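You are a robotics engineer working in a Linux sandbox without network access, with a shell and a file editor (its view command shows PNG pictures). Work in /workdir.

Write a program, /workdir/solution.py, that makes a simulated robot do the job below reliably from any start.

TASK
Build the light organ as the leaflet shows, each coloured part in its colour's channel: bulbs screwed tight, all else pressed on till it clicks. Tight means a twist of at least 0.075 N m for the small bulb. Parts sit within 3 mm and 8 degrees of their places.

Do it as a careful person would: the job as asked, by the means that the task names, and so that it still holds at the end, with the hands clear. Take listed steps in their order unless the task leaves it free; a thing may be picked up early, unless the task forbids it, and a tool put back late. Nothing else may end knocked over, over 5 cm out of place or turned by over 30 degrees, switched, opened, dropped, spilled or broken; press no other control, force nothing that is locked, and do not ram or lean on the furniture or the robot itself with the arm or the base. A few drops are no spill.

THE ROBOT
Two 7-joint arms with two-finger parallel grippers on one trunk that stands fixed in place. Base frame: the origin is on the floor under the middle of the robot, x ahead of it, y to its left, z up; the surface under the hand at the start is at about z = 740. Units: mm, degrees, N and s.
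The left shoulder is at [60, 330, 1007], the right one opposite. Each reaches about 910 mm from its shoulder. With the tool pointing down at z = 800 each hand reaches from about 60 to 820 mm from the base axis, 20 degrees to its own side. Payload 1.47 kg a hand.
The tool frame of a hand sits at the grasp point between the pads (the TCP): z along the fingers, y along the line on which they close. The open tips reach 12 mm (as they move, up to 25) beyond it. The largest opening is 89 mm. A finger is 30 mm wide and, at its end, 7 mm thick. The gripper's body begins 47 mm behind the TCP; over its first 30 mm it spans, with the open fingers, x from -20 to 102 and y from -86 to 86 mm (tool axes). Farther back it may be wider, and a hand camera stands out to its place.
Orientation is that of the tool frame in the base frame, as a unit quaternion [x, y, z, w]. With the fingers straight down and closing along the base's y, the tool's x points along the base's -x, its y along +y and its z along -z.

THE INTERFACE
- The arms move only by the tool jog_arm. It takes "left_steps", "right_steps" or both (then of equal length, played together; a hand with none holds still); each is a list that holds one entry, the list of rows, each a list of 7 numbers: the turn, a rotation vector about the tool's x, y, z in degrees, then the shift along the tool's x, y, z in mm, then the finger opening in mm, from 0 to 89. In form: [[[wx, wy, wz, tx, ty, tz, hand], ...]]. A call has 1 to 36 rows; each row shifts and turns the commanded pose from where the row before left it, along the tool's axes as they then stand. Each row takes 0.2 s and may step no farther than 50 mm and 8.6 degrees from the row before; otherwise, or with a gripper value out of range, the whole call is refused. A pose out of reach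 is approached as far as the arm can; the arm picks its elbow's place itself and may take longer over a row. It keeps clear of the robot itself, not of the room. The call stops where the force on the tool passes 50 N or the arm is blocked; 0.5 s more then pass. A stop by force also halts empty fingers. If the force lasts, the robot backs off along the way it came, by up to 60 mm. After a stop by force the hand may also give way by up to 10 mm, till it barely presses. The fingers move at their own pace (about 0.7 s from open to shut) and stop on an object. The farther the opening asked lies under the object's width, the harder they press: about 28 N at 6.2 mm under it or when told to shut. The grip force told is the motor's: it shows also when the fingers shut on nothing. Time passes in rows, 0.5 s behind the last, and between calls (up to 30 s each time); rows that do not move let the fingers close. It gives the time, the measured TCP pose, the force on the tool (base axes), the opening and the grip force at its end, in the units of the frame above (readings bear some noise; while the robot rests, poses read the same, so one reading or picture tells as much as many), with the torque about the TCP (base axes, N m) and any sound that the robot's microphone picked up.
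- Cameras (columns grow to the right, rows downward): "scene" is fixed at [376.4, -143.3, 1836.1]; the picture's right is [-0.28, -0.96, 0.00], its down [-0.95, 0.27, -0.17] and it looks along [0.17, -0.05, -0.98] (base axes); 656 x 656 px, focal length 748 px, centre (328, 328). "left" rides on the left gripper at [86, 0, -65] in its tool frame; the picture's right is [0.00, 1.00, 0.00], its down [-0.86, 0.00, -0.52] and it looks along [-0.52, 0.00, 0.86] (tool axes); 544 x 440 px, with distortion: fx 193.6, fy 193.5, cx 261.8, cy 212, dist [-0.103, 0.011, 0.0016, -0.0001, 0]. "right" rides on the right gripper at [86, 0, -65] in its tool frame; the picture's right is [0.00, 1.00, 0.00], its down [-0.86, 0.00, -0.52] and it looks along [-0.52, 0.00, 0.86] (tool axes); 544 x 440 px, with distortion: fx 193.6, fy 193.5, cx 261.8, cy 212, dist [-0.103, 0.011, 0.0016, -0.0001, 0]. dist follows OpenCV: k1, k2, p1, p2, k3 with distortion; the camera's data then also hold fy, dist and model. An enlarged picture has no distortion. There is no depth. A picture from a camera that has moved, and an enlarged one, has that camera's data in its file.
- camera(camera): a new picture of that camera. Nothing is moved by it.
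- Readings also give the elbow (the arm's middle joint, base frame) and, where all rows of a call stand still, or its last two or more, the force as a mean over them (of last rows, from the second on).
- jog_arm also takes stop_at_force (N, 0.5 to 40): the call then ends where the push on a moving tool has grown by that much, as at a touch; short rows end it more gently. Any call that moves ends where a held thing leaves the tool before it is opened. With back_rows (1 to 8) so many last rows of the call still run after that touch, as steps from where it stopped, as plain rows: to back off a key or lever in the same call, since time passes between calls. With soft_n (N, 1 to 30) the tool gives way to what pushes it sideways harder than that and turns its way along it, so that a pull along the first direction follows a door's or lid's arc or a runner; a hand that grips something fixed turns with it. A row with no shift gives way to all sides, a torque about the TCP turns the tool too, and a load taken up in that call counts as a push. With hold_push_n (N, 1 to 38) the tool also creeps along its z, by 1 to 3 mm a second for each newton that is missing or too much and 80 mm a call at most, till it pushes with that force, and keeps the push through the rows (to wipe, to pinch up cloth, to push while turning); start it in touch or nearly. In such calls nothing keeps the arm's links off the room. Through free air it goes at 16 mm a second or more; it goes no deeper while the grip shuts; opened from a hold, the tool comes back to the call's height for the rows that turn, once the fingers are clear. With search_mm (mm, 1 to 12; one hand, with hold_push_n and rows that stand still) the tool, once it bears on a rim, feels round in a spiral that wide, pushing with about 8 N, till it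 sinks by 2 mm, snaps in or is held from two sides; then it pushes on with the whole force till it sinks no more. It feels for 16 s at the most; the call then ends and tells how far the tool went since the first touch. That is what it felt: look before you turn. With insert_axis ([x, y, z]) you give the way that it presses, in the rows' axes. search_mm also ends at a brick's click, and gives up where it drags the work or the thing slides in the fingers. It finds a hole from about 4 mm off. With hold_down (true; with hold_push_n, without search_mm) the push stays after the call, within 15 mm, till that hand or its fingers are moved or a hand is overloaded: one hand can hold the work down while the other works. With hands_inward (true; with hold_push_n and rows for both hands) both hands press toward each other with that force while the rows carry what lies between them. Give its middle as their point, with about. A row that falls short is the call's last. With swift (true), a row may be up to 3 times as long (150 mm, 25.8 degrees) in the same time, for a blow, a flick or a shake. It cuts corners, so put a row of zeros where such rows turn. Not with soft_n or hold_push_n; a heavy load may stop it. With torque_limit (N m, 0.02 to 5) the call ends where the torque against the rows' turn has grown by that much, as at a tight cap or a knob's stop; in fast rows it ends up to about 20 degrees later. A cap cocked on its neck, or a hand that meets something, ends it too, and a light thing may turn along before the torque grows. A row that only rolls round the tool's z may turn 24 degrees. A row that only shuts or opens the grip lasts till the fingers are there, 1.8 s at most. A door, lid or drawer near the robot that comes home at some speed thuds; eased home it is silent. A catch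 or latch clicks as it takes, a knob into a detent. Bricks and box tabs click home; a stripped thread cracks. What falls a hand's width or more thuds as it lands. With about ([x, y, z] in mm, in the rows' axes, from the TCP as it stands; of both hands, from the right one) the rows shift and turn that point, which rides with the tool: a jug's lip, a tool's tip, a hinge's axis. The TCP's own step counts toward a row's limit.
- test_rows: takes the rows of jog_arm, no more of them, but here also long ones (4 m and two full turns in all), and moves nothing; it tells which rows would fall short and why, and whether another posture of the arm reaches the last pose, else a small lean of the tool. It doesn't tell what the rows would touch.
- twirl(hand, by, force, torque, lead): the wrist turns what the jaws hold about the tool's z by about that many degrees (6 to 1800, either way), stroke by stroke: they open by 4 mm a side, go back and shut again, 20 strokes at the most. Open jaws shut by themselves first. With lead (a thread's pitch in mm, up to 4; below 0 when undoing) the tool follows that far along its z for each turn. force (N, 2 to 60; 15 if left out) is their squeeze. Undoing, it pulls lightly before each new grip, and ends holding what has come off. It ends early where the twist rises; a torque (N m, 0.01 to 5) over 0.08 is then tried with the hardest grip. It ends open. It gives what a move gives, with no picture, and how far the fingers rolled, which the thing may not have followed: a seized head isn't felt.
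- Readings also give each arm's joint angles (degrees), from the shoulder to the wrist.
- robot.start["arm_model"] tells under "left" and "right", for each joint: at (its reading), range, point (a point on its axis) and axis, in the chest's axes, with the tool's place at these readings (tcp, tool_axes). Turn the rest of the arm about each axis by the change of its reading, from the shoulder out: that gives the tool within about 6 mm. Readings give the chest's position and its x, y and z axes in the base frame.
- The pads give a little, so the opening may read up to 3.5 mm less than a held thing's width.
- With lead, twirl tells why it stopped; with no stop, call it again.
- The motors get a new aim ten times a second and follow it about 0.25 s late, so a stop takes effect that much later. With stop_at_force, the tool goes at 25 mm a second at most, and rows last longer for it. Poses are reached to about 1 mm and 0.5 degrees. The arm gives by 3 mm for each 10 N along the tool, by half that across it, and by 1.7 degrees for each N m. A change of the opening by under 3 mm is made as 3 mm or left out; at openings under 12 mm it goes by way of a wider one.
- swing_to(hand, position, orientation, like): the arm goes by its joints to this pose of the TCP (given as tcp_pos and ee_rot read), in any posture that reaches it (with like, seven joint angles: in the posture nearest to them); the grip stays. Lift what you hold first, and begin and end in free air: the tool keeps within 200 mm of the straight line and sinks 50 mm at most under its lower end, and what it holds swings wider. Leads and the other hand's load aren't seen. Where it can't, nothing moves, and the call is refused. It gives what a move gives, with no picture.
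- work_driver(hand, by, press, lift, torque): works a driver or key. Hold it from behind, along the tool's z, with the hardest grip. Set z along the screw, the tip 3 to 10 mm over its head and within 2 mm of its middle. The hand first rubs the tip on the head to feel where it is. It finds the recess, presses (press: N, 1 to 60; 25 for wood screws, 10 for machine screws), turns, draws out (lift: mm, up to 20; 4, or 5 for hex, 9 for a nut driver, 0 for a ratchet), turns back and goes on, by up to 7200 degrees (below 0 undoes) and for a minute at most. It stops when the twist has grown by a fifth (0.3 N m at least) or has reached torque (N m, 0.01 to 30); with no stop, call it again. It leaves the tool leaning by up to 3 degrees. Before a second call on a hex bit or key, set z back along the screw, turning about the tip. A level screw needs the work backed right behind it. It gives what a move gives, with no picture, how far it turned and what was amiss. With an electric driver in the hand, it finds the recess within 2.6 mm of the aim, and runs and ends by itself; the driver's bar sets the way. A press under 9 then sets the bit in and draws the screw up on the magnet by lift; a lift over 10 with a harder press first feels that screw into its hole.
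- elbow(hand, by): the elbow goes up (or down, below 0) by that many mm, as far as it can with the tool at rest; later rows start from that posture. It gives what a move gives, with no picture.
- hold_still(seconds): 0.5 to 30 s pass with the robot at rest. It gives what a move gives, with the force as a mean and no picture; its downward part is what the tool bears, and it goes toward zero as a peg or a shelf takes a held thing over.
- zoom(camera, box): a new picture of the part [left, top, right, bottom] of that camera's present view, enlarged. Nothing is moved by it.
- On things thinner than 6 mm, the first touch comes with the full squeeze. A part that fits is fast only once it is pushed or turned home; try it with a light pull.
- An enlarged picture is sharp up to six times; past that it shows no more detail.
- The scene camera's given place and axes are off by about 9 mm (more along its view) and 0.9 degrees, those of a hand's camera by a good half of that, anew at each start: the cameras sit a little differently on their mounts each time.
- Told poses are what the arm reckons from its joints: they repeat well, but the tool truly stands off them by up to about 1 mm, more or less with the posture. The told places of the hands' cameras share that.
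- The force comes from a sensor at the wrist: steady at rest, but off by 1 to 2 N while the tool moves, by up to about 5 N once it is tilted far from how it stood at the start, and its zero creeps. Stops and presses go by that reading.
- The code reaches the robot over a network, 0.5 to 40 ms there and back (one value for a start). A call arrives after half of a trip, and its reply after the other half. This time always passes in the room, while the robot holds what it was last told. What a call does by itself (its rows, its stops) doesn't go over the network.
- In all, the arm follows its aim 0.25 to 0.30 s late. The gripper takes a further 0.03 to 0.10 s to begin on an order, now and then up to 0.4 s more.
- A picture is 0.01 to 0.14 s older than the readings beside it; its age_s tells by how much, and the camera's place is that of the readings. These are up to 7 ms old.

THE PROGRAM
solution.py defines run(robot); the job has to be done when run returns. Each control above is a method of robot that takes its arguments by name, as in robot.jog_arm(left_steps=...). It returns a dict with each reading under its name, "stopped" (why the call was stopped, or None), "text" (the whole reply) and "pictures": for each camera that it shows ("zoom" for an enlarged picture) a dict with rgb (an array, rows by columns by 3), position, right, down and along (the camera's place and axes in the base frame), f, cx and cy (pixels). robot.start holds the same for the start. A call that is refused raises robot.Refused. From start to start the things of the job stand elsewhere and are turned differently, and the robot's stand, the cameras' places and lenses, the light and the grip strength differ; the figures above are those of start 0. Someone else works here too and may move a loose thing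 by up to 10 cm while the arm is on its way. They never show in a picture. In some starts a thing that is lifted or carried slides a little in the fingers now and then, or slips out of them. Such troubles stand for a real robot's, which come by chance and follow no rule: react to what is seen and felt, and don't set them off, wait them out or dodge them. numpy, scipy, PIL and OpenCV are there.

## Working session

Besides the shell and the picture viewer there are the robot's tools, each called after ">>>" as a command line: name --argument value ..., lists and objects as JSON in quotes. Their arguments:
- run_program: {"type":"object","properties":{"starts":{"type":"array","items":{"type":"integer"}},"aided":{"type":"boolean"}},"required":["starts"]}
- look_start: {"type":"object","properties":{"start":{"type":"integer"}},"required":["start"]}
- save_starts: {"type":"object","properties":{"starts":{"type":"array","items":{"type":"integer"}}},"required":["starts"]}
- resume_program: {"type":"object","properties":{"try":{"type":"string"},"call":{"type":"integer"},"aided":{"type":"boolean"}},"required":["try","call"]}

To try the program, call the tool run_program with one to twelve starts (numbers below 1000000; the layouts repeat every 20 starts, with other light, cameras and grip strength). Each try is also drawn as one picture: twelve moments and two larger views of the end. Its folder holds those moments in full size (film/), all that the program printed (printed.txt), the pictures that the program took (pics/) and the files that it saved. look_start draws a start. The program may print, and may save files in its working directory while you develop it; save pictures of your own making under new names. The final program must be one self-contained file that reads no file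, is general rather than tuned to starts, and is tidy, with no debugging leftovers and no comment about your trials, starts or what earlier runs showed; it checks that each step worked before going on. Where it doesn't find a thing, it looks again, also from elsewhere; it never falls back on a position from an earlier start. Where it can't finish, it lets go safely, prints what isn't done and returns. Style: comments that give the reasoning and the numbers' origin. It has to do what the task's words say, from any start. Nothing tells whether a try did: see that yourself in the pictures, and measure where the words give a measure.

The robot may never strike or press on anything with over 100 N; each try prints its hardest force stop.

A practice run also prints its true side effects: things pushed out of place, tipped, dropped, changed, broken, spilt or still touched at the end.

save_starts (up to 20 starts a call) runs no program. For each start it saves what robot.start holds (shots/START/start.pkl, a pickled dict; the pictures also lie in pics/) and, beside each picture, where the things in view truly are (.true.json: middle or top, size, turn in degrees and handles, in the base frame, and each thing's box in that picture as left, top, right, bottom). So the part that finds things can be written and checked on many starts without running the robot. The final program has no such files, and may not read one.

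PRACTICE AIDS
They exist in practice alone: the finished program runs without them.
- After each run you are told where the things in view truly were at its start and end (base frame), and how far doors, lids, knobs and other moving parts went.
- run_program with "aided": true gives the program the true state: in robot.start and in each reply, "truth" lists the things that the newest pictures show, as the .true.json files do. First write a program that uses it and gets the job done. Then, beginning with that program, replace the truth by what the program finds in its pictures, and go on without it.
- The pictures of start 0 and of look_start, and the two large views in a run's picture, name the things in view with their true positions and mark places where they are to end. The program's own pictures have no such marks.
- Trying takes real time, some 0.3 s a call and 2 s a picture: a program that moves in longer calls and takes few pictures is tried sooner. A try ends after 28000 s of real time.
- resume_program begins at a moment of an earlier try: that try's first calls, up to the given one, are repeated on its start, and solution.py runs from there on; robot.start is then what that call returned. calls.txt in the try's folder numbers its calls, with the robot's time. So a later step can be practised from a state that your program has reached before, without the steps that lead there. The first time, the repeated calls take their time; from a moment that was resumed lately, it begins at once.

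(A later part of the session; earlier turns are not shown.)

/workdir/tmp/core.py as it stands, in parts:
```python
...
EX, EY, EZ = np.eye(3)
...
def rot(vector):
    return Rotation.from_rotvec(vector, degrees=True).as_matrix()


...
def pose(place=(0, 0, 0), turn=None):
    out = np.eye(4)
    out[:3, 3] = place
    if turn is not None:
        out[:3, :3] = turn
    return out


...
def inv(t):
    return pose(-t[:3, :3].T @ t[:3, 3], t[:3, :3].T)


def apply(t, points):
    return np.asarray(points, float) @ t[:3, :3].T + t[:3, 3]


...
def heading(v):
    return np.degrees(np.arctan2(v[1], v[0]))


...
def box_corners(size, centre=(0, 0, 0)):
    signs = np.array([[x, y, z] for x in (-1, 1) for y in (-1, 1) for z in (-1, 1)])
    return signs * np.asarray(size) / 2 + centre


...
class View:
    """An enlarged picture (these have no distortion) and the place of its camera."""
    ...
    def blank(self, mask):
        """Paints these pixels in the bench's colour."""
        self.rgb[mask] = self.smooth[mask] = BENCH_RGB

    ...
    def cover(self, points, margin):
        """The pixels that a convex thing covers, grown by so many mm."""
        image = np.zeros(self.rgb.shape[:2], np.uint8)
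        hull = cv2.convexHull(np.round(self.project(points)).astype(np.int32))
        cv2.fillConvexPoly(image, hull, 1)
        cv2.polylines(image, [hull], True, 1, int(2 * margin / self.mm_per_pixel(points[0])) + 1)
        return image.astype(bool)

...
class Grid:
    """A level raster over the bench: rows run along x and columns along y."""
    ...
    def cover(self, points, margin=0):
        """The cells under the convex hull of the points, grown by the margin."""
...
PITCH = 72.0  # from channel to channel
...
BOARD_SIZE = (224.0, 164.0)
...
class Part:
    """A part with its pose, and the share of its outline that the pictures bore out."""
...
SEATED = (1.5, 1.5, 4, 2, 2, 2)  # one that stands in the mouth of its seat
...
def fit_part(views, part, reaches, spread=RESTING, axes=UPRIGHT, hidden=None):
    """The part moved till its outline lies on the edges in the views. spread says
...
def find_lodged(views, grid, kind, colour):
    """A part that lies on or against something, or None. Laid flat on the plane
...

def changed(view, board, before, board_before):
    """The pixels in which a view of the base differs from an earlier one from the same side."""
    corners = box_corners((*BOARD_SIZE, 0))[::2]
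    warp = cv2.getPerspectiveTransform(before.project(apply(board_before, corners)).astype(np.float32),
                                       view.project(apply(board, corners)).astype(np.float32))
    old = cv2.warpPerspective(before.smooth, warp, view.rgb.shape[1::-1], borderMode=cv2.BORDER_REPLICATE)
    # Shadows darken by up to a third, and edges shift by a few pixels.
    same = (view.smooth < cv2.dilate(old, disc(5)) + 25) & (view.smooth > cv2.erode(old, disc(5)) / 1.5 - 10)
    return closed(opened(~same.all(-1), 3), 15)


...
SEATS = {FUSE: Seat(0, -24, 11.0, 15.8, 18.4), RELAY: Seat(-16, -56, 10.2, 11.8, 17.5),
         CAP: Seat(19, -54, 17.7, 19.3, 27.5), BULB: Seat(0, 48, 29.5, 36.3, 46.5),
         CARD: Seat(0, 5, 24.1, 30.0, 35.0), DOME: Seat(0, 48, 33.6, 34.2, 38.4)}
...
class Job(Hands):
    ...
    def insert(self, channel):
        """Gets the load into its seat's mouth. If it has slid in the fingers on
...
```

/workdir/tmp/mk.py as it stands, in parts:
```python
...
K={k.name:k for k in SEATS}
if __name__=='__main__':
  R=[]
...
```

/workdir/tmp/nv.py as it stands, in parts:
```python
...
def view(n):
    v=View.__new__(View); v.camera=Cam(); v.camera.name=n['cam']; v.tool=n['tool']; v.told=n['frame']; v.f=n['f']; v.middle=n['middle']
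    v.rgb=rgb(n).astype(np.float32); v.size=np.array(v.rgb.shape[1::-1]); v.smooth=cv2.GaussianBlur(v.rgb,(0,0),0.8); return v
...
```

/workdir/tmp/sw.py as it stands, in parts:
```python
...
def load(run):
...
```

```bash
cd /workdir && cat src/85_hands.py | grep -v '#D$'
```

```text
# --------------------------------------------------------------------------
# Getting a part into the right hand, its top towards the wrist
# --------------------------------------------------------------------------

WAITING = {"left": pose([330, 330, 930], tool_turn(0)), "right": pose([330, -520, 930], tool_turn(-30))}
MEETING = np.array([400.0, 20.0, 850.0])  # where a part goes from hand to hand
PASSING = unit([0, 1, -1])  # there, the way from the part's top to its foot
HOVER = 70.0  # from here the hand camera sees the place of a grip, 30 degrees from above
CLEAR_VIEW = 2.0  # mm that the line of sight may cut through the height map, which has margins


def screened(tool, part, heights):
    """Through how many mm of other things the tool's camera sees the part's upper half, on average."""
    points = part.points[part.points[:, 2] > part.centre[2]]
    rays = points + np.arange(0, 100, 2)[:, None, None] * unit(apply(tool, CAMERA_AT) - part.centre)
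    return 2 * (rays[..., 2] < TABLE + BENCH.lookup(heights, rays)).sum(0).mean()


class Hands(Workplace):
    def __init__(self, robot):
        super().__init__(robot)
        self.failed = []  # grips that did not work

    def travel(self, arm, goal, opening=None):
        """Up, across and down, 25 mm over everything and over a dome that may have been moved."""
        points = gripper_points(round(max(arm.gap, opening or 0)))[::5]
        if arm.load is not None:
            points = np.vstack([points, arm.load.points])
        heights = np.maximum(cv2.dilate(self.heights(), disc(31)), 50)
        way = [arm.told] + arm.route(goal)
        swept = np.array([apply(t, points) for t in way])
        rise = (TABLE + 25 + BENCH.lookup(heights, swept) - swept[..., 2]).max(1)
        low = np.array([t[2, 3] for t in way]) + np.maximum(rise, 0)
        low = np.minimum(np.maximum.accumulate(low), np.maximum.accumulate(low[::-1])[::-1])  # no dips
        low = [max(low[max(0, k - 1):k + 2]) if 0 < k < len(way) - 1 else z for k, z in enumerate(low)]
        arm.move(*[at_height(t, z) for t, z in zip(way, low)], goal, opening=opening)

    def make_way(self, arm):
        """Takes the other arm out of this one's way."""
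        other = self.left if arm is self.right else self.right
        if other.hand * other.told[1, 3] > other.hand * WAITING[other.name][1, 3] + 5:
            self.travel(other, WAITING[other.name])

    def straighten(self):
        """Rows let an arm's elbow drift sideways, towards its joints' limits; a swing undoes that."""
        for arm in self.arms:
            if abs(arm.joints[2]) > 60:
                self.travel(arm, WAITING[arm.name])
                arm.swing(PARKED[arm.name])

    def reachable(self, arm, tool, gap, lift=HOVER + 30):
        """Whether the arm gets there and to that height over it, 12 mm clear of the leaflet."""
        if abs(arm.roll(tool)) > 160 or any(arm.posture(shifted(tool, up * EZ)) is None for up in (lift, 0)):
            return False
        points = apply(tool, gripper_points(round(gap))[::3])
        near = np.max([BENCH.lookup(self.fixed, points + 12 * level(a)) for a in (0, 90, -90)], 0)
        return not ((near > RACK_HEIGHT) & (TABLE + near > points[:, 2] + 10)).any()

    def clearest(self, arm, part, poses):
        """The pose with the clearest view of the part; the first one, unless that is screened."""
        heights = self.heights(part)
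        return next(t for t in sorted(poses, key=lambda t: max(screened(t, part, heights), CLEAR_VIEW))
                    if t is poses[0] or self.reachable(arm, t, arm.gap, 0) and not clash(backed(t, -15), arm.gap, heights))

    def look_at(self, arm, part):
        """Takes the part's pose from close by. If something stands in the way, the
        hand goes round the part for that, and comes back."""
        start, azimuth = arm.told, arm.azimuth(arm.told)
        others = [viewing_pose(part.centre, rot(-lean * level(azimuth + 90)) @ tool_turn(azimuth + roll), 210)
                  for lean in (0, 25) for roll in sorted(range(-150, 151, 50), key=lambda r: abs(r - arm.roll(start)))]
        best = self.clearest(arm, part, [start] + others)
        if best is start:
            return self.examine(arm, part)
        self.travel(arm, best)
        view = self.examine(arm, part)
        self.travel(arm, start)
        return view

    def examine(self, arm, part):
        """Takes the part's pose from where the hand is, and checks that it is that part."""
        view = self.cameras[arm].look(part.centre, part.kind.radius + 15)
        fit = fit_part([view], part, (6, 4, 2, 1.5), hidden=behind_fingers(view.tool, arm.gap))
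        piece = apply(part.pose, part.kind.pieces[0][0].mean(0))
        other = best_fit([view], part.kind, part.colour, lambda z: view.on_plane(view.project(piece), z))
        if other.score > fit.score + 0.1:
            fit = other
        if BENCH.lookup(self.foreign, fit.centre):
            if fit.standing or fit.likeness < 0.82:
                raise Setback("it is not where it seemed to be")
            own = BENCH.cover(fit.points, 10) & self.foreign
            self.fixed[own] = self.foreign[own] = 0
        if fit.likeness > 0.82:  # whatever else was seen in its place was a piece of it
            self.loose = [other for other in self.loose if other is part or not overlap(fit, other)]
        touching = self.heights(part)[BENCH.cover(fit.points, 2 if fit.likeness > 0.75 else 10)].any()
        if (fit.standing and fit.kind not in (RELAY, CAP)) or fit.likeness < (0.9 if touching else 0.75):
            fit = self.second_look(arm, part, fit, view, touching)
        if fit.likeness < 0.62 or self.barred(fit):
            raise Setback("it is not where it was")
        part.pose, part.score, part.top_known, part.lodged = fit.pose, fit.score, fit.top_known, fit.lodged
        return view

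    def second_look(self, arm, part, fit, view, touching):
        """With a view from 50 mm aside, tells how a part rests, and whether it is up on what it touches."""
        start = arm.told
        self.travel(arm, self.clearest(arm, part, [shifted(start, 25 * EZ + 50 * level(arm.azimuth(start) + way))
                                                   for way in (180, 90, -90, 0)]))
        views = [view, self.cameras[arm].look(fit.centre, part.kind.radius + 25)]
        self.travel(arm, start)
        piece = view.project(apply(fit.pose, part.kind.pieces[0][0].mean(0)))
        resting = fit_part(views, fit, (4, 3, 2, 1.5))
        other = best_fit(views, part.kind, part.colour, lambda z: view.on_plane(piece, z))
        if other.score > resting.score + 0.08:
            resting = other
        grid = Grid(fit.centre[:2] - 55, fit.centre[:2] + 55, 1.0)
        lodged = touching and find_lodged(views, grid, part.kind, part.colour)
        return lodged if lodged and lodged.score > resting.score + 0.08 else resting

    def find_top(self, part):
        """Looks at a relay or a cap from one side after another till its print shows."""
        blank = []
        for turn in (45, 225, 135, 315, 0, 180, 90, 270):
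            sides = [s * axis for axis in part.pose[:3, :3].T if abs(axis[2]) < 0.5 for s in (1, -1)]
            unseen = [side for side in sides if not any(side @ normal > 0.7 for normal in blank)]
            t = pose(part.centre + 75 * EZ, tool_turn(heading(sides[0]) + turn))
            t = shifted(t, 15 * t[:3, 0])
            arms = [arm for arm in self.arms if self.reachable(arm, t, 70, 40)]
            if not arms or not any(side @ t[:3, 0] > 0.5 for side in unseen) \
                    or screened(t, part, self.heights(part)) > CLEAR_VIEW:
                continue
            arm = arms[-1] if part.kind is CAP else arms[0]
            self.make_way(arm)
            self.travel(arm, t, 70)
            view = self.look_at(arm, part)
            if part.lodged or self.read_top(view, part, blank):
                return

    def read_top(self, view, part, blank):
        """Turns the part's frame so that its top is where the view shows print, or
        underneath if all other faces are blank. Tells whether the top is known."""
        marks = face_marks(view, part)
        top, mark = max(marks, key=lambda face: face[1])
        blank += [normal for normal, _ in marks]
        if mark < 0.235:  # blank faces come to 0.2 at most, print to 0.27 at least
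            faces = [s * axis for axis in part.pose[:3, :3].T for s in (1, -1) if s * axis[2] > -0.5]
            if not all(any(face @ normal > 0.7 for normal in blank) for face in faces):
                return False
            top = -EZ
        part.pose, part.top_known = with_top(view, part, top).pose, True
        return True

    def final_grip(self, part, heights, roll=160):
        """The arm and the grip with which the part can be taken as it lies, or None."""
        if part.standing or part.lodged:
            return None
        arm, grips = (self.right, top_grips(part)) if part.pose[2, 2] > 0.9 else (self.left, low_grips(part))
        for grip in sorted(grips, key=lambda grip: abs(arm.roll(grip.tool)) - 10 * grip.width
                           - 20 * grip.tool[:3, 0] @ arm.told[:3, 0]):  # of two alike, the one at hand
            if abs(arm.roll(grip.tool)) < roll and not clash(grip.tool, grip.opening, heights) \
                    and not any(map(grip.resembles, self.failed)) and self.reachable(arm, grip.tool, grip.opening):
                return arm, grip
        return None

    def any_grip(self, part, arms):
        """The arm and the grip that best get the part out of where it lies."""
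        heights, best = self.heights(part), (np.inf, None, None)
        for cost, grip in any_grips(part):
            if cost > best[0]:
                break
            cost += 2 * np.sqrt(clash(grip.tool, grip.opening, heights)) + 4 * sum(map(grip.resembles, self.failed))
            if part.standing and not tips_over(part, grip):
                cost += 8
            for arm in arms:
                total = cost + abs(arm.roll(grip.tool)) / 500
                if total < best[0] and self.reachable(arm, grip.tool, grip.opening):
                    best = (total, arm, grip)
        if best[1] is None:
            raise Setback("it is out of reach")
        return best[1:]

    def hover(self, arm, part, grip):
        self.make_way(arm)
        self.travel(arm, shifted(grip.tool, HOVER * EZ), max(grip.opening, 30))
        if not part.lodged:
            self.look_at(arm, part)

    def grasp(self, arm, part, grip):
        """From the hover down onto the part, and up with it."""
        arm.move(shifted(grip.tool, (HOVER - 10) * EZ), opening=grip.opening, within=0.8)
        self.failed.append(grip)
        if arm.feel(grip.tool, 6):
            tips = apply(arm.pose, gripper_points(round(grip.opening)))[:, 2].min()
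            if arm.pose[2, 3] > grip.tool[2, 3] + 3 and (grip.exact or tips > part.points[:, 2].max() - 4):
                raise Setback("the fingers met something on their way down")
            arm.retreat(0.8 * EZ)
        arm.fingers(0)
        if not grip.holds(arm.gap):
            raise Setback(f"the fingers closed to {arm.gap} mm instead of {grip.width:.0f}")
        self.failed.pop()
        self.loose.remove(part)
        arm.load = part.at(inv(arm.pose) @ pose(part.centre, rot(grip.skew * EZ) @ part.pose[:3, :3]))
        arm.rest = grip.tool[:3, :3]
        if part.lodged and arm.feel(shifted(arm.told, 25 * EZ), 5):
            self.failed.append(grip)
            arm.load = None
            raise Setback("the fingers have caught something that is fast")
        arm.move(shifted(grip.tool, HOVER * EZ))

    def lay_down(self, arm, suits=None):
        """Sets what the arm holds on a free place, if possible one that suits."""
        heights, load = self.heights(), arm.load
        room = cv2.distanceTransform((heights == 0).astype(np.uint8), cv2.DIST_L2, 3)
        spots = [np.array([x, y, TABLE]) for x in range(320, 660, 20) for y in range(-460, 160, 20)]
        spots.sort(key=lambda spot: np.linalg.norm(spot[:2] - [430, -20]) / 20 - min(BENCH.lookup(room, spot), 70))
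        lowest = np.vstack([load.points, gripper_points(round(arm.gap))]) @ arm.rest[2]
        for spot, yaw in product(spots[:80], sorted(range(-180, 180, 30), key=abs)):
            turn = rot(yaw * EZ) @ arm.rest
            tool = pose(spot - np.r_[turn[:2] @ load.centre, lowest.min()], turn)
            there = load.at(tool @ load.pose, 0.9)
            if not clash(shifted(tool, EZ), arm.gap + 12, heights) and self.reachable(arm, tool, WIDE) \
                    and (suits is None or suits(there, heights)):
                self.make_way(arm)
                self.travel(arm, shifted(tool, HOVER * EZ))
                touched = arm.feel(shifted(tool, 8 * EZ), 5) or arm.feel(tool, 5, 3)
                if touched:
                    arm.retreat(0.5 * EZ)
                arm.load = None
                arm.fingers(arm.gap + 12)
                self.loose.append(there)
                arm.move(shifted(tool, HOVER * EZ))
                return there
        if suits is None:
            raise Setback("there is no free place on the bench")
        return self.lay_down(arm)

    def fetch(self, part):
        """Takes a part that lies too far away, hemmed in or badly turned with any
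        grip, and lays it in the middle, where both hands can get at it."""
        arm, grip = self.any_grip(part, self.arms)
        for _ in range(2):
            self.hover(arm, part, grip)
            grip = self.any_grip(part, [arm])[1]
            if np.allclose(grip.tool[:3, :3], arm.told[:3, :3], atol=0.3):
                break
        else:
            self.travel(arm, shifted(grip.tool, HOVER * EZ))
        self.grasp(arm, part, grip)
        if not part.lodged and not part.standing:
            return self.lay_down(arm, lambda there, heights: not there.top_known or self.final_grip(there, heights, 120))
        if part.standing and tips_over(part, grip):
            arm.rest = arm.rest @ rot(-75 * EY)
        self.lay_down(arm)
        self.survey()  # it has settled in some way of its own
        return self.candidate(part.kind, part.colour)

    def clear_round(self, part):
        """Takes away the largest of the loose parts that hem this one in. Gives the part to go on with."""
        near = BENCH.cover(part.points, 25)
        others = [other for other in self.loose
                  if other is not part and BENCH.lookup(near, other.points).any() and self.trust(other) > 0.65]
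        if others:
            self.fetch(max(others, key=lambda other: other.kind.radius))
        return part if part in self.loose else self.candidate(part.kind, part.colour)

    def take(self, part):
        """Ends with the part in the right hand, its top towards the wrist."""
        for _ in range(4):
            if not part.top_known and not part.lodged:
                self.find_top(part)
            plan = part.top_known and self.final_grip(part, self.heights(part))
            if plan:
                arm, grip = plan
                self.hover(arm, part, grip)
                plan = part.top_known and self.final_grip(part, self.heights(part), 165)
                if plan and plan[0] is arm:
                    if not np.allclose(plan[1].tool[:3, :3], arm.told[:3, :3], atol=0.3):
                        continue
                    self.grasp(arm, part, plan[1])
                    if arm is self.left:
                        self.hand_over()
                    return
            part = self.fetch(part)
        raise Setback("it does not come to lie so that it can be taken")

    def hand_over(self):
        """The hands meet at a right angle, so the right one gets the part from its top end."""
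        left, right = self.left, self.right
        giving = np.column_stack([PASSING, EX, np.cross(PASSING, EX)])
        self.travel(left, pose(MEETING - giving @ left.load.centre, giving))

        def taking():
            held = left.load.at(left.pose @ left.load.pose)
            along = -held.pose[:3, 2]
            side = unit(EX - along * along[0])
            width = np.ptp(held.points @ np.cross(along, side))
            depth = 5.5 if held.kind is CAP else DEPTHS[held.kind]
            place = held.centre + along * (depth - held.kind.size[2] / 2 - tip_reach(width))
            return held, Grip(pose(place, np.column_stack([side, np.cross(along, side), along])), width, 6)

        held, grip = taking()
        self.travel(right, backed(grip.tool, DEPTHS[held.kind] + 25), grip.opening)
        fit = self.look_at_load(left, right)
        if fit.score > 0.55:
            left.load = fit
        held, grip = taking()
        right.move(backed(grip.tool, DEPTHS[held.kind] + 6))
        if right.feel(grip.tool, 6):
            raise Setback("the hands met in the hand-over")
        right.fingers(0)
        if not grip.holds(right.gap):
            raise Setback("the right hand did not get hold of it")
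        left.load, right.load, right.rest = None, held.at(inv(right.pose) @ held.pose), tool_turn(0)
        right.load.pose[1, 3] = 0  # the fingers centre it
        left.fingers(left.gap + 12)
        left.move(backed(left.told, 50))

    def gauge(self):
        """Measures the right hand's load at the meeting place, where the left camera
        sees it from beside a finger. Gives what the right camera makes of it then."""
        left, right = self.left, self.right
        if np.linalg.norm(apply(right.pose, right.load.centre) - MEETING) > 25:
            showing = np.column_stack([EX, np.cross(PASSING, EX), PASSING])
            self.make_way(right)
            self.travel(right, pose(MEETING - showing @ right.load.centre, showing))
        self.travel(left, pose(MEETING + [0, 80, 80], tool_turn(90)))
        fit = self.look_at_load(right, left)
        if fit.score < 0.4:
            raise Setback("it is not in the fingers as it should be")
        right.load = fit
        right.load.pose[1, 3] = 0
        return self.look_at_load(right, right)
```

```bash
cd /workdir && cat src/30_views.py | sed -n 1,105p; grep -n "^def fit_board" -A32 src/40_board.py; grep -n "^FITTINGS" -B8 -A10 src/40_board.py
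```

```text
# --------------------------------------------------------------------------
# Pictures
# --------------------------------------------------------------------------

BENCH_RGB = np.array([78.0, 105.0, 126.0])  # the bench's blue, the white balance of every picture


def camera_frame(picture):
    axes = np.column_stack([picture["right"], picture["down"], picture["along"]])
    return pose(picture["position"], rot(rotvec(axes)))


def bench_colour(rgb):
    """Median colour of the pixels of the bench's hue, or None if there are few."""
    hsv = cv2.cvtColor(rgb[::3, ::3].copy(), cv2.COLOR_RGB2HSV_FULL).astype(float)
    bench = (abs(hsv[..., 0] * 360 / 256 - 204) < 12) & (abs(hsv[..., 1] - 100) < 45) & (hsv[..., 2] > 45)
    return np.median(rgb[::3, ::3][bench], axis=0) if bench.mean() > 0.15 else None


class View:
    """An enlarged picture (these have no distortion) and the place of its camera."""

    def __init__(self, picture, camera):
        self.camera, self.told = camera, camera_frame(picture)
        self.tool = self.told @ inv(camera.mount)  # told with more digits than the tool's own pose
        self.f, self.middle = picture["f"], np.array([picture["cx"], picture["cy"]]) - 0.5
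        self.size = np.array(picture["rgb"].shape[1::-1])
        bench = bench_colour(picture["rgb"])
        gain = camera.gain if bench is None else BENCH_RGB / bench
        self.rgb = picture["rgb"].astype(np.float32) * gain.astype(np.float32)
        self.smooth = cv2.GaussianBlur(self.rgb, (0, 0), 0.8)  # with less grain

    def blank(self, mask):
        """Paints these pixels in the bench's colour."""
        self.rgb[mask] = self.smooth[mask] = BENCH_RGB

    @property
    def frame(self):
        return self.told @ self.camera.error

    def project(self, points, frame=None):
        frame = self.frame if frame is None else frame
        v = (points - frame[:3, 3]) @ frame[:3, :3]
        return self.middle + self.f * v[..., :2] / np.maximum(v[..., 2:], 1.0)

    def on_plane(self, pixels, z):
        """Where the pixels' rays meet the level plane at that height."""
        frame, flat = self.frame, (np.asarray(pixels, float) - self.middle) / self.f
        rays = np.concatenate([flat, np.ones_like(flat[..., :1])], -1) @ frame[:3, :3].T
        return frame[:3, 3] + rays * (z - frame[2, 3]) / rays[..., 2:]

    def mm_per_pixel(self, points):
        return np.linalg.norm(points - self.frame[:3, 3], axis=-1) / self.f

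    def cover(self, points, margin):
        """The pixels that a convex thing covers, grown by so many mm."""
        image = np.zeros(self.rgb.shape[:2], np.uint8)
        hull = cv2.convexHull(np.round(self.project(points)).astype(np.int32))
        cv2.fillConvexPoly(image, hull, 1)
        cv2.polylines(image, [hull], True, 1, int(2 * margin / self.mm_per_pixel(points[0])) + 1)
        return image.astype(bool)

    def shows(self, pixels, margin=1):
        return ((pixels >= margin) & (pixels <= self.size - 1 - margin)).all(-1)


def sample(image, pixels):
    pixels = pixels.astype(np.float32)
    return cv2.remap(image, pixels[..., 0], pixels[..., 1], cv2.INTER_LINEAR, borderMode=cv2.BORDER_REPLICATE)


def inside(pixels, others, margin):
    """Which pixels lie in the convex hull of the others, grown by the margin."""
    hull = cv2.convexHull(others.astype(np.float32))[:, 0]
    edges = np.roll(hull, -1, 0) - hull
    normals = edges[:, ::-1] * [1, -1] / np.linalg.norm(edges, axis=1, keepdims=True)
    return (pixels @ normals.T - (hull * normals).sum(1)).max(1) < margin


class Camera:
    """The camera on an arm, with the error of its told place."""

    def __init__(self, robot, arm):
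        self.robot, self.name, self.arm = robot, arm.name, arm
        picture = robot.start["pictures"][arm.name]
        self.f, self.middle = picture["f"], np.array([picture["cx"], picture["cy"]])
        self.dist = np.array(picture["dist"], float)
        self.size = np.array(picture["rgb"].shape[1::-1])
        self.mount = inv(arm.pose) @ camera_frame(picture)
        self.error = np.eye(4)
        bench = bench_colour(picture["rgb"])
        self.gain = np.ones(3) if bench is None else BENCH_RGB / bench

    def pixels(self, points):
        """Where the points fall in the plain, distorted picture."""
        v = apply(inv(self.arm.pose @ self.mount @ self.error), points)
        flat = np.clip(v[:, :2] / np.maximum(v[:, 2:], 1.0), -1.6, 1.6)
        r2 = (flat ** 2).sum(1, keepdims=True)
        return self.middle + self.f * flat * (1 + r2 * (self.dist[0] + r2 * self.dist[1]))

    def look(self, centre, radius):
        """An enlarged picture of the ball of that radius round the centre."""
        spokes = np.vstack([np.eye(3), -np.eye(3), box_corners([2 / np.sqrt(3)] * 3)])
        pixels = self.pixels(np.asarray(centre) + radius * spokes)
        half = np.maximum((pixels.max(0) - pixels.min(0)).max() / 2, self.size[0] / 12)  # sharp up to six times
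115:def fit_board(view, board, reaches=(6.0, 2.5, 1.2), solids=(), rise=0.3):
116-    """The base's pose from one view, and the share of its marks in sight that
117-    agree with it: the lesser of those for the lines along and across it. rise
118-    is how far the base may seem to be above or below its height."""
119-    x = np.r_[board[:3, 3], heading(board[:3, 0])]
120-    height = x[2]
121-    for reach in reaches:
122-        trace = trace_outlines(view, board_pose(x), reach, solids=solids)
123-        if len(trace[0]) < 25:
124-            return board, 0.0
125-        x = least_squares(lambda x: np.r_[robust(outline_errors(view, board_pose(x), trace), reach / 6),
126-                                          (x[2] - height) / rise], x).x
127-    board = board_pose(x)
128-    in_sight = MARK_NORMALS[marks_in_sight(view, board, [apply(board, s) for s in FITTINGS] + list(solids))]
129-    agree = MARK_NORMALS[trace[0][abs(outline_errors(view, board, trace)) < 0.5]]
130-    return board, (agree.sum(0) / np.maximum(in_sight.sum(0), 8))[:2].min()
131-
132-
133-def calibrate(views, boards):
134-    """Finds the errors of the hand cameras' places and the base's true pose from
135-    views of the base from all sides. boards holds the base as each view shows it.
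136-
137-    Every view may also be off by the arm's own reckoning (up to 1 mm), so each
138-    gets a small pose of its own in the fit."""
139-    cameras = list({view.camera.name: view.camera for view in views}.values())
140-    traces = [trace_outlines(view, board, 2.5) for view, board in zip(views, boards)]
141-    owner = [cameras.index(view.camera) for view in views]
142-    first = 4 + 6 * len(cameras)
143-    spread = np.r_[[1e3, 1e3, 0.1, 1e3], np.tile([4, 4, 4, 0.5, 0.5, 0.5], len(cameras)),
144-                   np.tile([0.35, 0.35, 0.35, 0.06, 0.06, 0.06], len(views))]
145-    prior = np.zeros(len(spread))
146-    prior[:4] = *boards[0][:2, 3], TABLE + BOARD_TOP, heading(boards[0][:3, 0])
147-
8-PITCH = 72.0  # from channel to channel
9-BOARD_TOP = 22.0  # over the bench
10-BOARD_SIZE = (224.0, 164.0)
11-LINE_X, LINE_Y, LINE_WIDTH = 32.84, 74.9, 2.4  # the printed outline of a channel
12-BAND_Y, BAND_WIDTH = -72.9, 7.4  # the broad band with the channel's name
13-
14-# What stands on the board in each channel, as convex point sets: relay frame,
15-# fader, fuse holder, card slot, and the lamp socket with its foot.
16:FITTINGS = [points + k * PITCH * EX for k in (-1, 0, 1) for points in (
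17-    box_corners((24, 20, 6), (-16, -56, 3)), box_corners((10, 28, 12), (19, -54, 6)),
18-    box_corners((42, 15, 14), (0, -24, 7)), box_corners((52, 11, 13), (0, 5, 6.5)),
19-    revolved([(0, 12), (20, 12)]) + 48 * EY, revolved([(0, 23), (5, 23)]) + 48 * EY)]
20-
21-
22-def outline_marks():
23-    """Points on the printed outlines: place, normal, width of the line, channel."""
24-    marks = []
25-    for k in range(3):
26-        x = (k - 1) * PITCH
```

```bash
cd /workdir && cat tmp/nn.py | head -30; sed -n 1,231p src/50_parts.py | grep -v '#D$' | sed -n 1,175p; python3 - <<'E'
import pickle,glob
f=sorted(glob.glob('runs/032_start21/base*.pkl'));print(len(f),f[:4])
d=pickle.load(open(f[0],'rb'));t=d['truth'];t=t['things'] if isinstance(t,dict) else t
print([x for x in t if 'fuse' in x['name'] or 'base' in x['name']][:2])
E
```

```text
# usage: nn.py RUN call call ... -> montage of notes
import sys,cv2,numpy as np,glob
a=sys.argv[1:]; ims=[]; run=None
for x in a:
    if 'start' in x: run=x; continue
    if '-' in x:
        lo,hi=map(int,x.split('-')); fs=[f for f in sorted(glob.glob(f'/workdir/runs/{run}/n*.jpg')) if lo<=int(f[-8:-4])<=hi]
    else: fs=[f'/workdir/runs/{run}/n{int(x):04d}.jpg']
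    ims+=[cv2.imread(f) for f in fs]
w=220; per=6; ims=[cv2.resize(i,(w,w),interpolation=cv2.INTER_AREA) for i in ims]
if len(ims)>per: ims+=[np.zeros((w,w,3),np.uint8)]*(-len(ims)%per)
cv2.imwrite('/workdir/tmp/a.png',np.vstack([np.hstack(ims[i:i+per]) for i in range(0,len(ims),per)]))
# --------------------------------------------------------------------------
# The loose parts. Each has its frame in its middle, turned as the board's
# frame is once it is fitted. Their measures are taken from enlarged pictures.
# --------------------------------------------------------------------------

class Kind:
    """A kind of part: convex pieces with their tones (None for the channel's colour),
    the ways it can rest (a turn and the height of its middle), the least and most
    area that its first piece covers in a picture of the bench, and the share of
    its outline that a picture from close by shows; metal and gloss blur the rest."""

    def __init__(self, name, pieces, rests, area, usual, symmetry=360):
        self.name, self.pieces, self.rests = name, pieces, rests
        self.area, self.usual, self.symmetry = area, usual, symmetry
        self.points = np.vstack([points for points, _ in pieces])
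        self.size = np.ptp(self.points, axis=0)
        self.radius = np.linalg.norm(self.points, axis=1).max()

    def mask(self, rgb, colour):
        """The pixels of the first piece's tone."""
        name = self.pieces[0][1] or colour
        return tone(rgb, "white" if name == "grey" else name) > 0.4


UPRIGHT, LYING, ON_END, ON_HEAD = np.eye(3), rot(90 * EX), rot(90 * EY), rot(180 * EX)
FUSE = Kind("fuse", [(revolved([(a, 5.1), (b, 5.1)]) @ ON_END, name)
                     for a, b, name in ((-10, 10, "white"), (10, 19, "grey"), (-19, -10, "grey"))],
            [(UPRIGHT, 5.1), (ON_END, 19)], (70, 520), 0.6, 180)
RELAY = Kind("relay", [(box_corners((19, 15.5, 20)), "green")],
             [(LYING, 7.75), (UPRIGHT, 10), (ON_END, 9.5)], (150, 1000), 0.93, 180)
CAP = Kind("fader cap", [(box_corners((14, 20, 15)), None)],
           [(UPRIGHT, 7.5), (ON_END, 7), (LYING, 10)], (90, 800), 0.85, 180)
BULB = Kind("bulb", [(revolved([(27, 3), (26.3, 6), (22.5, 11.3), (16, 13), (6, 13), (1, 12.5), (-8, 6.8)]), "grey"),
                     (revolved([(-8, 6.5), (-24, 6.5), (-26, 3)]), "grey")],
            [(LYING, 13), (UPRIGHT, 26.5), (ON_HEAD, 27)], (350, 1600), 0.72)
CARD = Kind("filter card", [(box_corners((44, 12, 10), (0, 0, 16)), None),
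                            (box_corners((44, 1.6, 32), (0, 0, -5)), "green")],
            [(rot(84 * EX), 4.9), (ON_HEAD, 21), (ON_END, 22)], (80, 1400), 0.77)
DOME = Kind("dome", [(revolved([(-33.5, 25), (19.2, 25), (26.5, 23.3), (32.2, 17), (33.5, 8)], 32), None)],
            [(LYING, 25), (UPRIGHT, 33.5), (ON_HEAD, 33.5)], (1000, 6000), 0.6)


class Part:
    """A part with its pose, and the share of its outline that the pictures bore out."""

    def __init__(self, kind, colour, place, score=0.0):
        self.kind, self.colour, self.pose, self.score = kind, colour, place, score
        self.support = 0.0  # the points of its outline that were borne out, less half of the others
        self.top_known = kind not in (RELAY, CAP)  # the outline of a box does not tell its top
        self.lodged = False  # whether it lies on or against something

    def __str__(self):
        return f"{self.colour} {self.kind.name}" if self.colour else self.kind.name

    @property
    def centre(self):
        return self.pose[:3, 3]

    @property
    def points(self):
        return apply(self.pose, self.kind.points)

    @property
    def likeness(self):
        """Its score against what is usual for its kind."""
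        return self.score / self.kind.usual

    @property
    def standing(self):
        """Whether it stands on its head or on an edge, and has to be tipped over."""
        if self.kind is FUSE:
            return abs(self.pose[2, 0]) > 0.7
        if self.kind is CARD:
            return abs(self.pose[2, 1]) < 0.5
        return self.top_known and self.pose[2, 2] < -0.7

    def at(self, place, score=0.0):
        part = Part(self.kind, self.colour, place, score)
        part.top_known = self.top_known
        return part


KIT = [(FUSE, None), (RELAY, None), (BULB, None)] + [(kind, c) for kind in (CAP, CARD, DOME) for c in COLOURS]


def ramp(x, low, high):
    return np.clip((x - low) / (high - low), 0, 1)


def tone(rgb, name):
    """How surely (0 to 1) each pixel is of that tone. The limits lie between the
    parts' colours, in glare or shade, and those of the bench, its tape and the racks."""
    r, g, b = np.moveaxis(rgb / (rgb.mean(-1, keepdims=True) + 10), -1, 0)
    if name == "red":
        return ramp(r - 1.5 * g + 0.5 * b, 0.15, 0.45)
    if name == "yellow":
        return ramp(np.minimum(r, g) - b, 0.25, 0.6)
    if name == "blue":
        return ramp(b - 1.5 * g + 0.5 * r, 0.12, 0.28) * ramp(b - r, 0.0, 0.2)
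    if name == "green":
        return ramp(g - np.maximum(r, b), 0.0, 0.12)
    grey = ramp(r - b, -0.3, -0.12) * ramp(r - b, 0.18, 0.13) * ramp(abs(g - (r + b) / 2), 0.14, 0.07)
    return grey if name == "grey" else grey * ramp(rgb.mean(-1), 70, 120)


def outline(view, points, spacing):
    """Points along the outline of a convex piece: places, pixels and outward normals."""
    pixels = view.project(points)
    ring = cv2.convexHull(pixels.astype(np.float32), returnPoints=False)[:, 0]
    ring = np.r_[ring, ring[0]]
    edges = np.diff(pixels[ring], axis=0)
    ends = np.r_[0, np.cumsum(np.linalg.norm(edges, axis=1))]
    count = max(12, int(ends[-1] * view.mm_per_pixel(points[0]) / spacing))
    at = np.interp((np.arange(count) + 0.5) * ends[-1] / count, ends, np.arange(len(ring)))
    k, share = at.astype(int), (at % 1)[:, None]
    places = points[ring[k]] * (1 - share) + points[ring[k + 1]] * share
    normals = edges[k, ::-1] * [1, -1] / np.linalg.norm(edges[k], axis=1, keepdims=True)
    return places, view.project(places), normals


def edge_offsets(view, part, reach, hidden=None):
    """Looks across the part's outline for the edges of its tones. For each point
    in sight: its place, the direction across the outline, how far out the edge
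    is, and how clear it is."""
    found, frame = [], view.frame
    scale = view.mm_per_pixel(part.centre)
    step = max(reach / 8, 0.7 * scale)
    across = np.arange(-12, 13) * step
    pieces = [(apply(part.pose, points), name or part.colour) for points, name in part.kind.pieces]
    for k, (points, name) in enumerate(pieces):
        places, pixels, normals = outline(view, points, np.clip(reach / 2, 1.0, part.kind.radius / 8))
        keep = view.shows(pixels, 3)
        for j, (other, other_name) in enumerate(pieces):
            if j < k or (j > k and other_name == name):
                keep &= ~inside(pixels, view.project(other), 1.0 / scale)
        if hidden is not None:
            keep &= ~hidden(view, places)
        if not keep.any():
            continue
        places, pixels, normals = places[keep], pixels[keep], normals[keep]
        profile = tone(sample(view.smooth, pixels[:, None] + across[:, None] / scale * normals[:, None]), name)
        fall = cv2.filter2D(profile, -1, np.array([[0.2, 0.35, 0.45, 0, -0.45, -0.35, -0.2]]))
        j = 3 + (fall * np.exp(-0.3 * (across / reach) ** 2) * (abs(across) <= reach + step))[:, 3:-3].argmax(1)
        near = [fall[np.arange(len(j)), j + i] for i in (-1, 0, 1)]
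        offset = across[j] + step * np.clip(peak_offset(*near), -1, 1)
        depth = -((pixels - view.middle) * normals).sum(1, keepdims=True) / view.f
        found.append(np.column_stack([places, np.hstack([normals, depth]) @ frame[:3, :3].T, offset, near[1]]))
    return np.vstack(found) if found else np.zeros((0, 8))


RESTING = (50, 50, 0.02, 0.02, 0.02, 50)  # a part on the bench may only slide and turn about z
FREE = (10, 10, 6, 15, 15, 50)  # one that lies on something may tilt as well
SEATED = (1.5, 1.5, 4, 2, 2, 2)  # one that stands in the mouth of its seat
NUDGED = (0.5, 0.5, 0.02, 0.02, 0.02, 1)  # what the arm's reckoning differs by between views


def fit_part(views, part, reaches, spread=RESTING, axes=UPRIGHT, hidden=None):
    """The part moved till its outline lies on the edges in the views. spread says
    how far it may be off along and about the axes. Blur makes a part look a
    little larger, so the outline may grow as well."""
    x, start = np.zeros(7), part.pose
    prior = np.diag(1 / np.r_[spread, 0.25] ** 2)
    for reach in reaches:
        edges = np.vstack([edge_offsets(view, part, reach, hidden) for view in views])
        if len(edges) < 10:
            return part.at(part.pose)
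        lever = np.radians(np.cross(edges[:, :3] - part.centre, edges[:, 3:6]))
        jac = np.column_stack([edges[:, 3:6] @ axes, lever @ axes, np.ones(len(edges))])
        offsets, step = edges[:, 6] - x[6], np.zeros(7)
        for scale in (reach, reach / 2, reach / 4, reach / 6):
            weight = ramp(edges[:, 7], 0.15, 0.6) / (1 + ((offsets - jac @ step) / scale) ** 2) / 0.5 ** 2
            step = np.linalg.solve(jac.T * weight @ jac + prior, jac.T * weight @ offsets - prior @ x)
        x += step
        agree = np.exp(-((offsets - jac @ step) / 0.8) ** 2) * ramp(edges[:, 7], 0.15, 0.5)
        part = part.at(pose(start[:3, 3] + axes @ x[:3], rot(axes @ x[3:6]) @ start[:3, :3]), agree.mean())
60 ['runs/032_start21/base0152.pkl', 'runs/032_start21/base0154.pkl', 'runs/032_start21/base0156.pkl', 'runs/032_start21/base0334.pkl']
[{'name': 'light organ base', 'centre': [583.0, -336.0, 761.0], 'size': [224.0, 164.0, 42.0], 'yaw': -92.0, 'tilt': 0, 'foot_top_z': [740.0, 782.0]}, {'name': 'cartridge fuse', 'centre': [562.0, -264.0, 778.0], 'size': [38.0, 10.0, 10.0], 'yaw': 88.0, 'tilt': 5, 'foot_top_z': [773.0, 784.0]}]
```

```bash
cd /workdir && sed -n 176,231p src/50_parts.py | head -8; cat > tmp/bs.py <<'E'
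import sys,glob,pickle,re
sys.path.insert(0,'/workdir/tmp')
from core import *
from multiprocessing import Pool
np.set_printoptions(suppress=True,precision=1,linewidth=200)
KN={k.name:k for k in SEATS}
class Cam: error=np.eye(4); name='right'
def mk(d):
    v=View.__new__(View); v.camera=Cam; v.told=d['frame'].copy(); v.tool=d['tool']; v.f=d['f']; v.middle=d['middle']
    v.rgb=cv2.imdecode(d['png'],1).astype(np.float32)/0.8; v.smooth=cv2.GaussianBlur(v.rgb,(0,0),0.8); v.size=np.array(v.rgb.shape[1::-1]); return v
def groups(run):
    fs=sorted(glob.glob(f'/workdir/runs/{run}/base*.pkl')); g=[]
    for f in fs:
        n=int(f[-8:-4])
        if g and n-int(g[-1][-1][-8:-4])<12: g[-1].append(f)
        else: g.append([f])
    return g
def load(g,anchor):
    views=[]
    for f in g:
        d=pickle.load(open(f,'rb')); view,before=mk(d['view']),mk(d['before']); board=d['board']
        keep=changed(view,board,before,d['board_before'])
        for k,c,p in d['fitted'][d['count']:]: keep&=~view.cover(apply(board@p,KN[k].points),1.5)
        view.blank(~(keep&view.cover(apply(board,box_corners((*BOARD_SIZE,90),23*EZ)),25)))
        if anchor: view.told=d['own']@inv(board)@view.told
        views.append(view)
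    return d,views
def seat(d):
    s=SEATS[KN[d['kind']]]; return d['own']@pose([s.x+(d['channel']-1)*PITCH,s.y,s.mouth])
def truth(d):
    t=d['truth']; t=t['things'] if isinstance(t,dict) else t
    b=[x for x in t if 'base' in x['name']]
    if not b: return None
    b=b[0]; yaw=min((b['yaw'],b['yaw']+180),key=lambda y:abs((y-heading(d['own'][:3,0])+180)%360-180))
    B=pose([*b['centre'][:2],762],rot(yaw*EZ)); s=inv(d['own'])@seat(d)
    key={'fader cap':'cap','filter card':'card'}.get(d['kind'],d['kind'])
    c=[(apply(inv(B@s),np.array(x['centre'])),x) for x in t if key in x['name'] and (not d['colour'] or d['colour'] in x['name'])]
    c=[(p,x) for p,x in c if np.linalg.norm(p[:2])<30]
    if not c: return None
    p,x=min(c,key=lambda c:np.linalg.norm(c[0])); return p,x['tilt'],(x['yaw']-yaw+90)%180-90
def one(g):
    out=''
    for anchor in (0,1):
        d,views=load(g,anchor); kind=KN[d['kind']]; mouth=seat(d); own=d['own']
        part=find_lodged(views,Grid(own[:2,3]-150,own[:2,3]+150,1.0),kind,d['colour'])
        if not part or np.linalg.norm(apply(inv(mouth),part.centre)[:2])>30: return ''
        st=fit_part(views,Part(kind,d['colour'],mouth),(3,2,1.5),SEATED)
        if anchor: out+=f" | {apply(inv(mouth),part.centre)} {part.score:.2f} {part.support:.0f} st {apply(inv(mouth),st.centre)} {st.support:.0f}"
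        else: out+=f" {apply(inv(mouth),part.centre)} {part.score:.2f}"
    t=truth(d)
    return f"{g[-1][-15:-13]}:{g[-1][-8:-4]} {d['kind'][-4:]} {t and (str(t[0])+' %d %d'%t[1:])}"+out
if __name__=='__main__':
    gs=[g for s in sys.argv[1:] for g in groups('032_start'+s)]
    cv2.setNumThreads(1)
    for r in Pool(4).imap(one,gs):
        if r: print(re.sub(r' +',' ',r).replace('[ ','['),flush=True)
E
nproc; OMP_NUM_THREADS=1 timeout 570 python3 tmp/bs.py 21 24
```

```text
        part.support = (1.5 * agree - 0.5).sum()
    return part


def fits_by_rest(views, kind, colour, place, spread=RESTING):
    """For each way of resting, the best fit over all turns. place gives the
    middle of the part's first piece from the height that this has then."""
    piece = kind.pieces[0][0]
2
21:0156 fuse [0.8 0.5 0.2] 5 0 [2.2 -2.4 1.4] 0.51 | [0.3 -0.1 0.8] 0.50 78 st [0.2 0. 1.8] 50
21:0338 fuse [0.8 0. 0.2] 10 0 [1. -0.1 1.9] 0.48 | [1.5 -0.1 1.9] 0.47 67 st [-0.4 -0. 4. ] 46
21:0405 fuse [0.4 0. 0.2] 10 0 [4.3 -4. 2.9] 0.48 | [1.1 -0.1 2.5] 0.49 78 st [0.4 -0.1 3.5] 43
21:0657 elay [-1.2 11.4 2.2] 100 53 [-1. 12.7 0. ] 0.53 | [-0.6 12.1 -0.1] 0.55 95 st [1.2 -0.6 7.8] -125
21:0873 elay [2.9 6.8 3.2] 90 58 [3.5 7.2 3.4] 0.52 | [3.3 6.8 3.6] 0.53 75 st [3.5 2.8 1.9] -21
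21:1099 elay [-20.3 13.6 -0.8] 57 70 [-17.4 11.7 -1.7] 0.44 | [-18.9 14.1 -1.4] 0.44 43 st [-0.9 -0.4 3.9] -126
21:1511 bulb [0.2 -0.2 -0.3] 0 -1 [0.2 2.2 2. ] 0.46 | [0.1 1.9 1.8] 0.47 69 st [1.9 -0.2 1.7] 44
21:1617 bulb [0.2 0. -0.3] 0 -1 [2.9 -2.5 2. ] 0.49 | [0.9 0.3 1.7] 0.50 79 st [0.9 0.1 1.6] 74
21:1687 bulb [0.3 0. -0.3] 0 -1 [0.5 -0.1 2.4] 0.45 | [1. 0.5 1.1] 0.50 82 st [0.9 0.4 1.1] 74
21:1757 bulb [-0.5 0. -0.3] 0 1 [0.8 0.4 1.7] 0.47 | [0.7 0.6 1.6] 0.49 78 st [0.6 0.6 1.5] 69
21:1858 bulb [-0.5 0. -0.3] 0 1 [2.2 -3.1 1.8] 0.48 | [0.8 0.5 1.6] 0.48 71 st [0.8 0.5 1.6] 65
21:2023 bulb None [1.9 1.5 1.6] 0.57 | [2. 0.7 1.4] 0.57 118 st [1.9 0.6 1.5] 116
21:2151 card [0.6 0.3 2. ] 0 0 [2.5 -2.6 0.3] 0.60 | [-0.4 0.3 0.3] 0.63 203 st [-0.4 0.3 0.3] 203
21:3413 dome None [0.8 -2.9 -0.3] 0.50 | [-0.4 -0.2 -0.5] 0.48 179 st [-0.4 -0.2 -0.5] 169
24:0224 fuse [0.4 0.7 0.2] 6 0 [-2.1 2.1 4.1] 0.57 | [0. 0.4 4. ] 0.60 137 st [0. 0.2 1.8] 100
24:0294 fuse [-0.6 0.7 -0.8] 12 0 [-2.6 1.6 2.4] 0.54 | [-0.4 0.3 1.9] 0.58 132 st [-0.7 0.2 0.6] 105
24:0365 fuse [-0.6 -0.3 -0.8] 12 0 [-2.2 1.5 2.4] 0.54 | [-0.4 0.3 2.2] 0.57 128 st [-0.5 0.2 0.4] 101
24:0547 fuse [0.4 0. 1.2] 10 0 [-2.1 1.8 4.2] 0.47 | [-0.1 0.5 4.3] 0.49 83 st [-0.1 0.4 2.8] 62
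24:0616 fuse [-0.6 -0. -0.8] 2 0 [-2. 1.7 2.4] 0.44 | [-0.2 0.3 2.1] 0.46 66 st [-0.5 0.4 1.5] 34
24:0877 elay [0.8 8.5 2.2] 77 -30 [-1.5 9.1 0.3] 0.47 | [0.4 8.1 -0.1] 0.49 84 st [-2.1 2.2 -2.2] -80
24:1289 elay [-0. -0. -0.8] 0 0 [-0.6 2.8 -1.1] 0.43 | [1.3 1.4 -0.8] 0.45 54 st [1.3 1.3 -1.5] 46
24:1496 cap [-0.1 0.1 -0.3] 0 0 [-0.7 -0.1 -1.1] 0.63 | [-0.5 0.2 -0.9] 0.63 130 st [-0.7 0. -1.3] 126
24:1607 cap [-1. -0.7 -0.3] 0 -2 [-2.8 1.7 0.4] 0.58 | [-0.6 0.3 0.2] 0.60 112 st [-0.6 0.3 0.2] 112
24:1805 cap None [-0.9 0.1 -2.6] 0.41 | [-0.1 -0.2 -3.8] 0.41 35 st [-0.1 0. -2.6] 24
24:2713 card [-0.1 -0.3 2. ] 1 0 [-3.8 1.4 1.1] 0.44 | [-1.8 0.1 0.7] 0.44 74 st [-1.3 0.1 0.9] 65
24:3021 card [-0.1 -0. 3. ] 0 0 [-3.5 2.5 -0.5] 0.57 | [-1.6 0.8 -0.6] 0.59 155 st [-1.3 0.8 -0.7] 152
24:3247 card [-0.1 -0.7 2. ] 0 0 [-1. 2.6 0.6] 0.41 | [0.2 1.4 1. ] 0.45 78 st [0.2 1.3 1. ] 67
24:3446 dome [-0.8 -0. 0.8] 0 -8 [-2.5 1.3 0.5] 0.70 | [-0.3 -0.1 0.3] 0.73 383 st [-0.4 -0.1 0.3] 373
24:3657 dome None [-2.9 2.2 -1.8] 0.50 | [-0.3 0.1 -1.6] 0.50 167 st [-0.3 0.1 -1.7] 164
```

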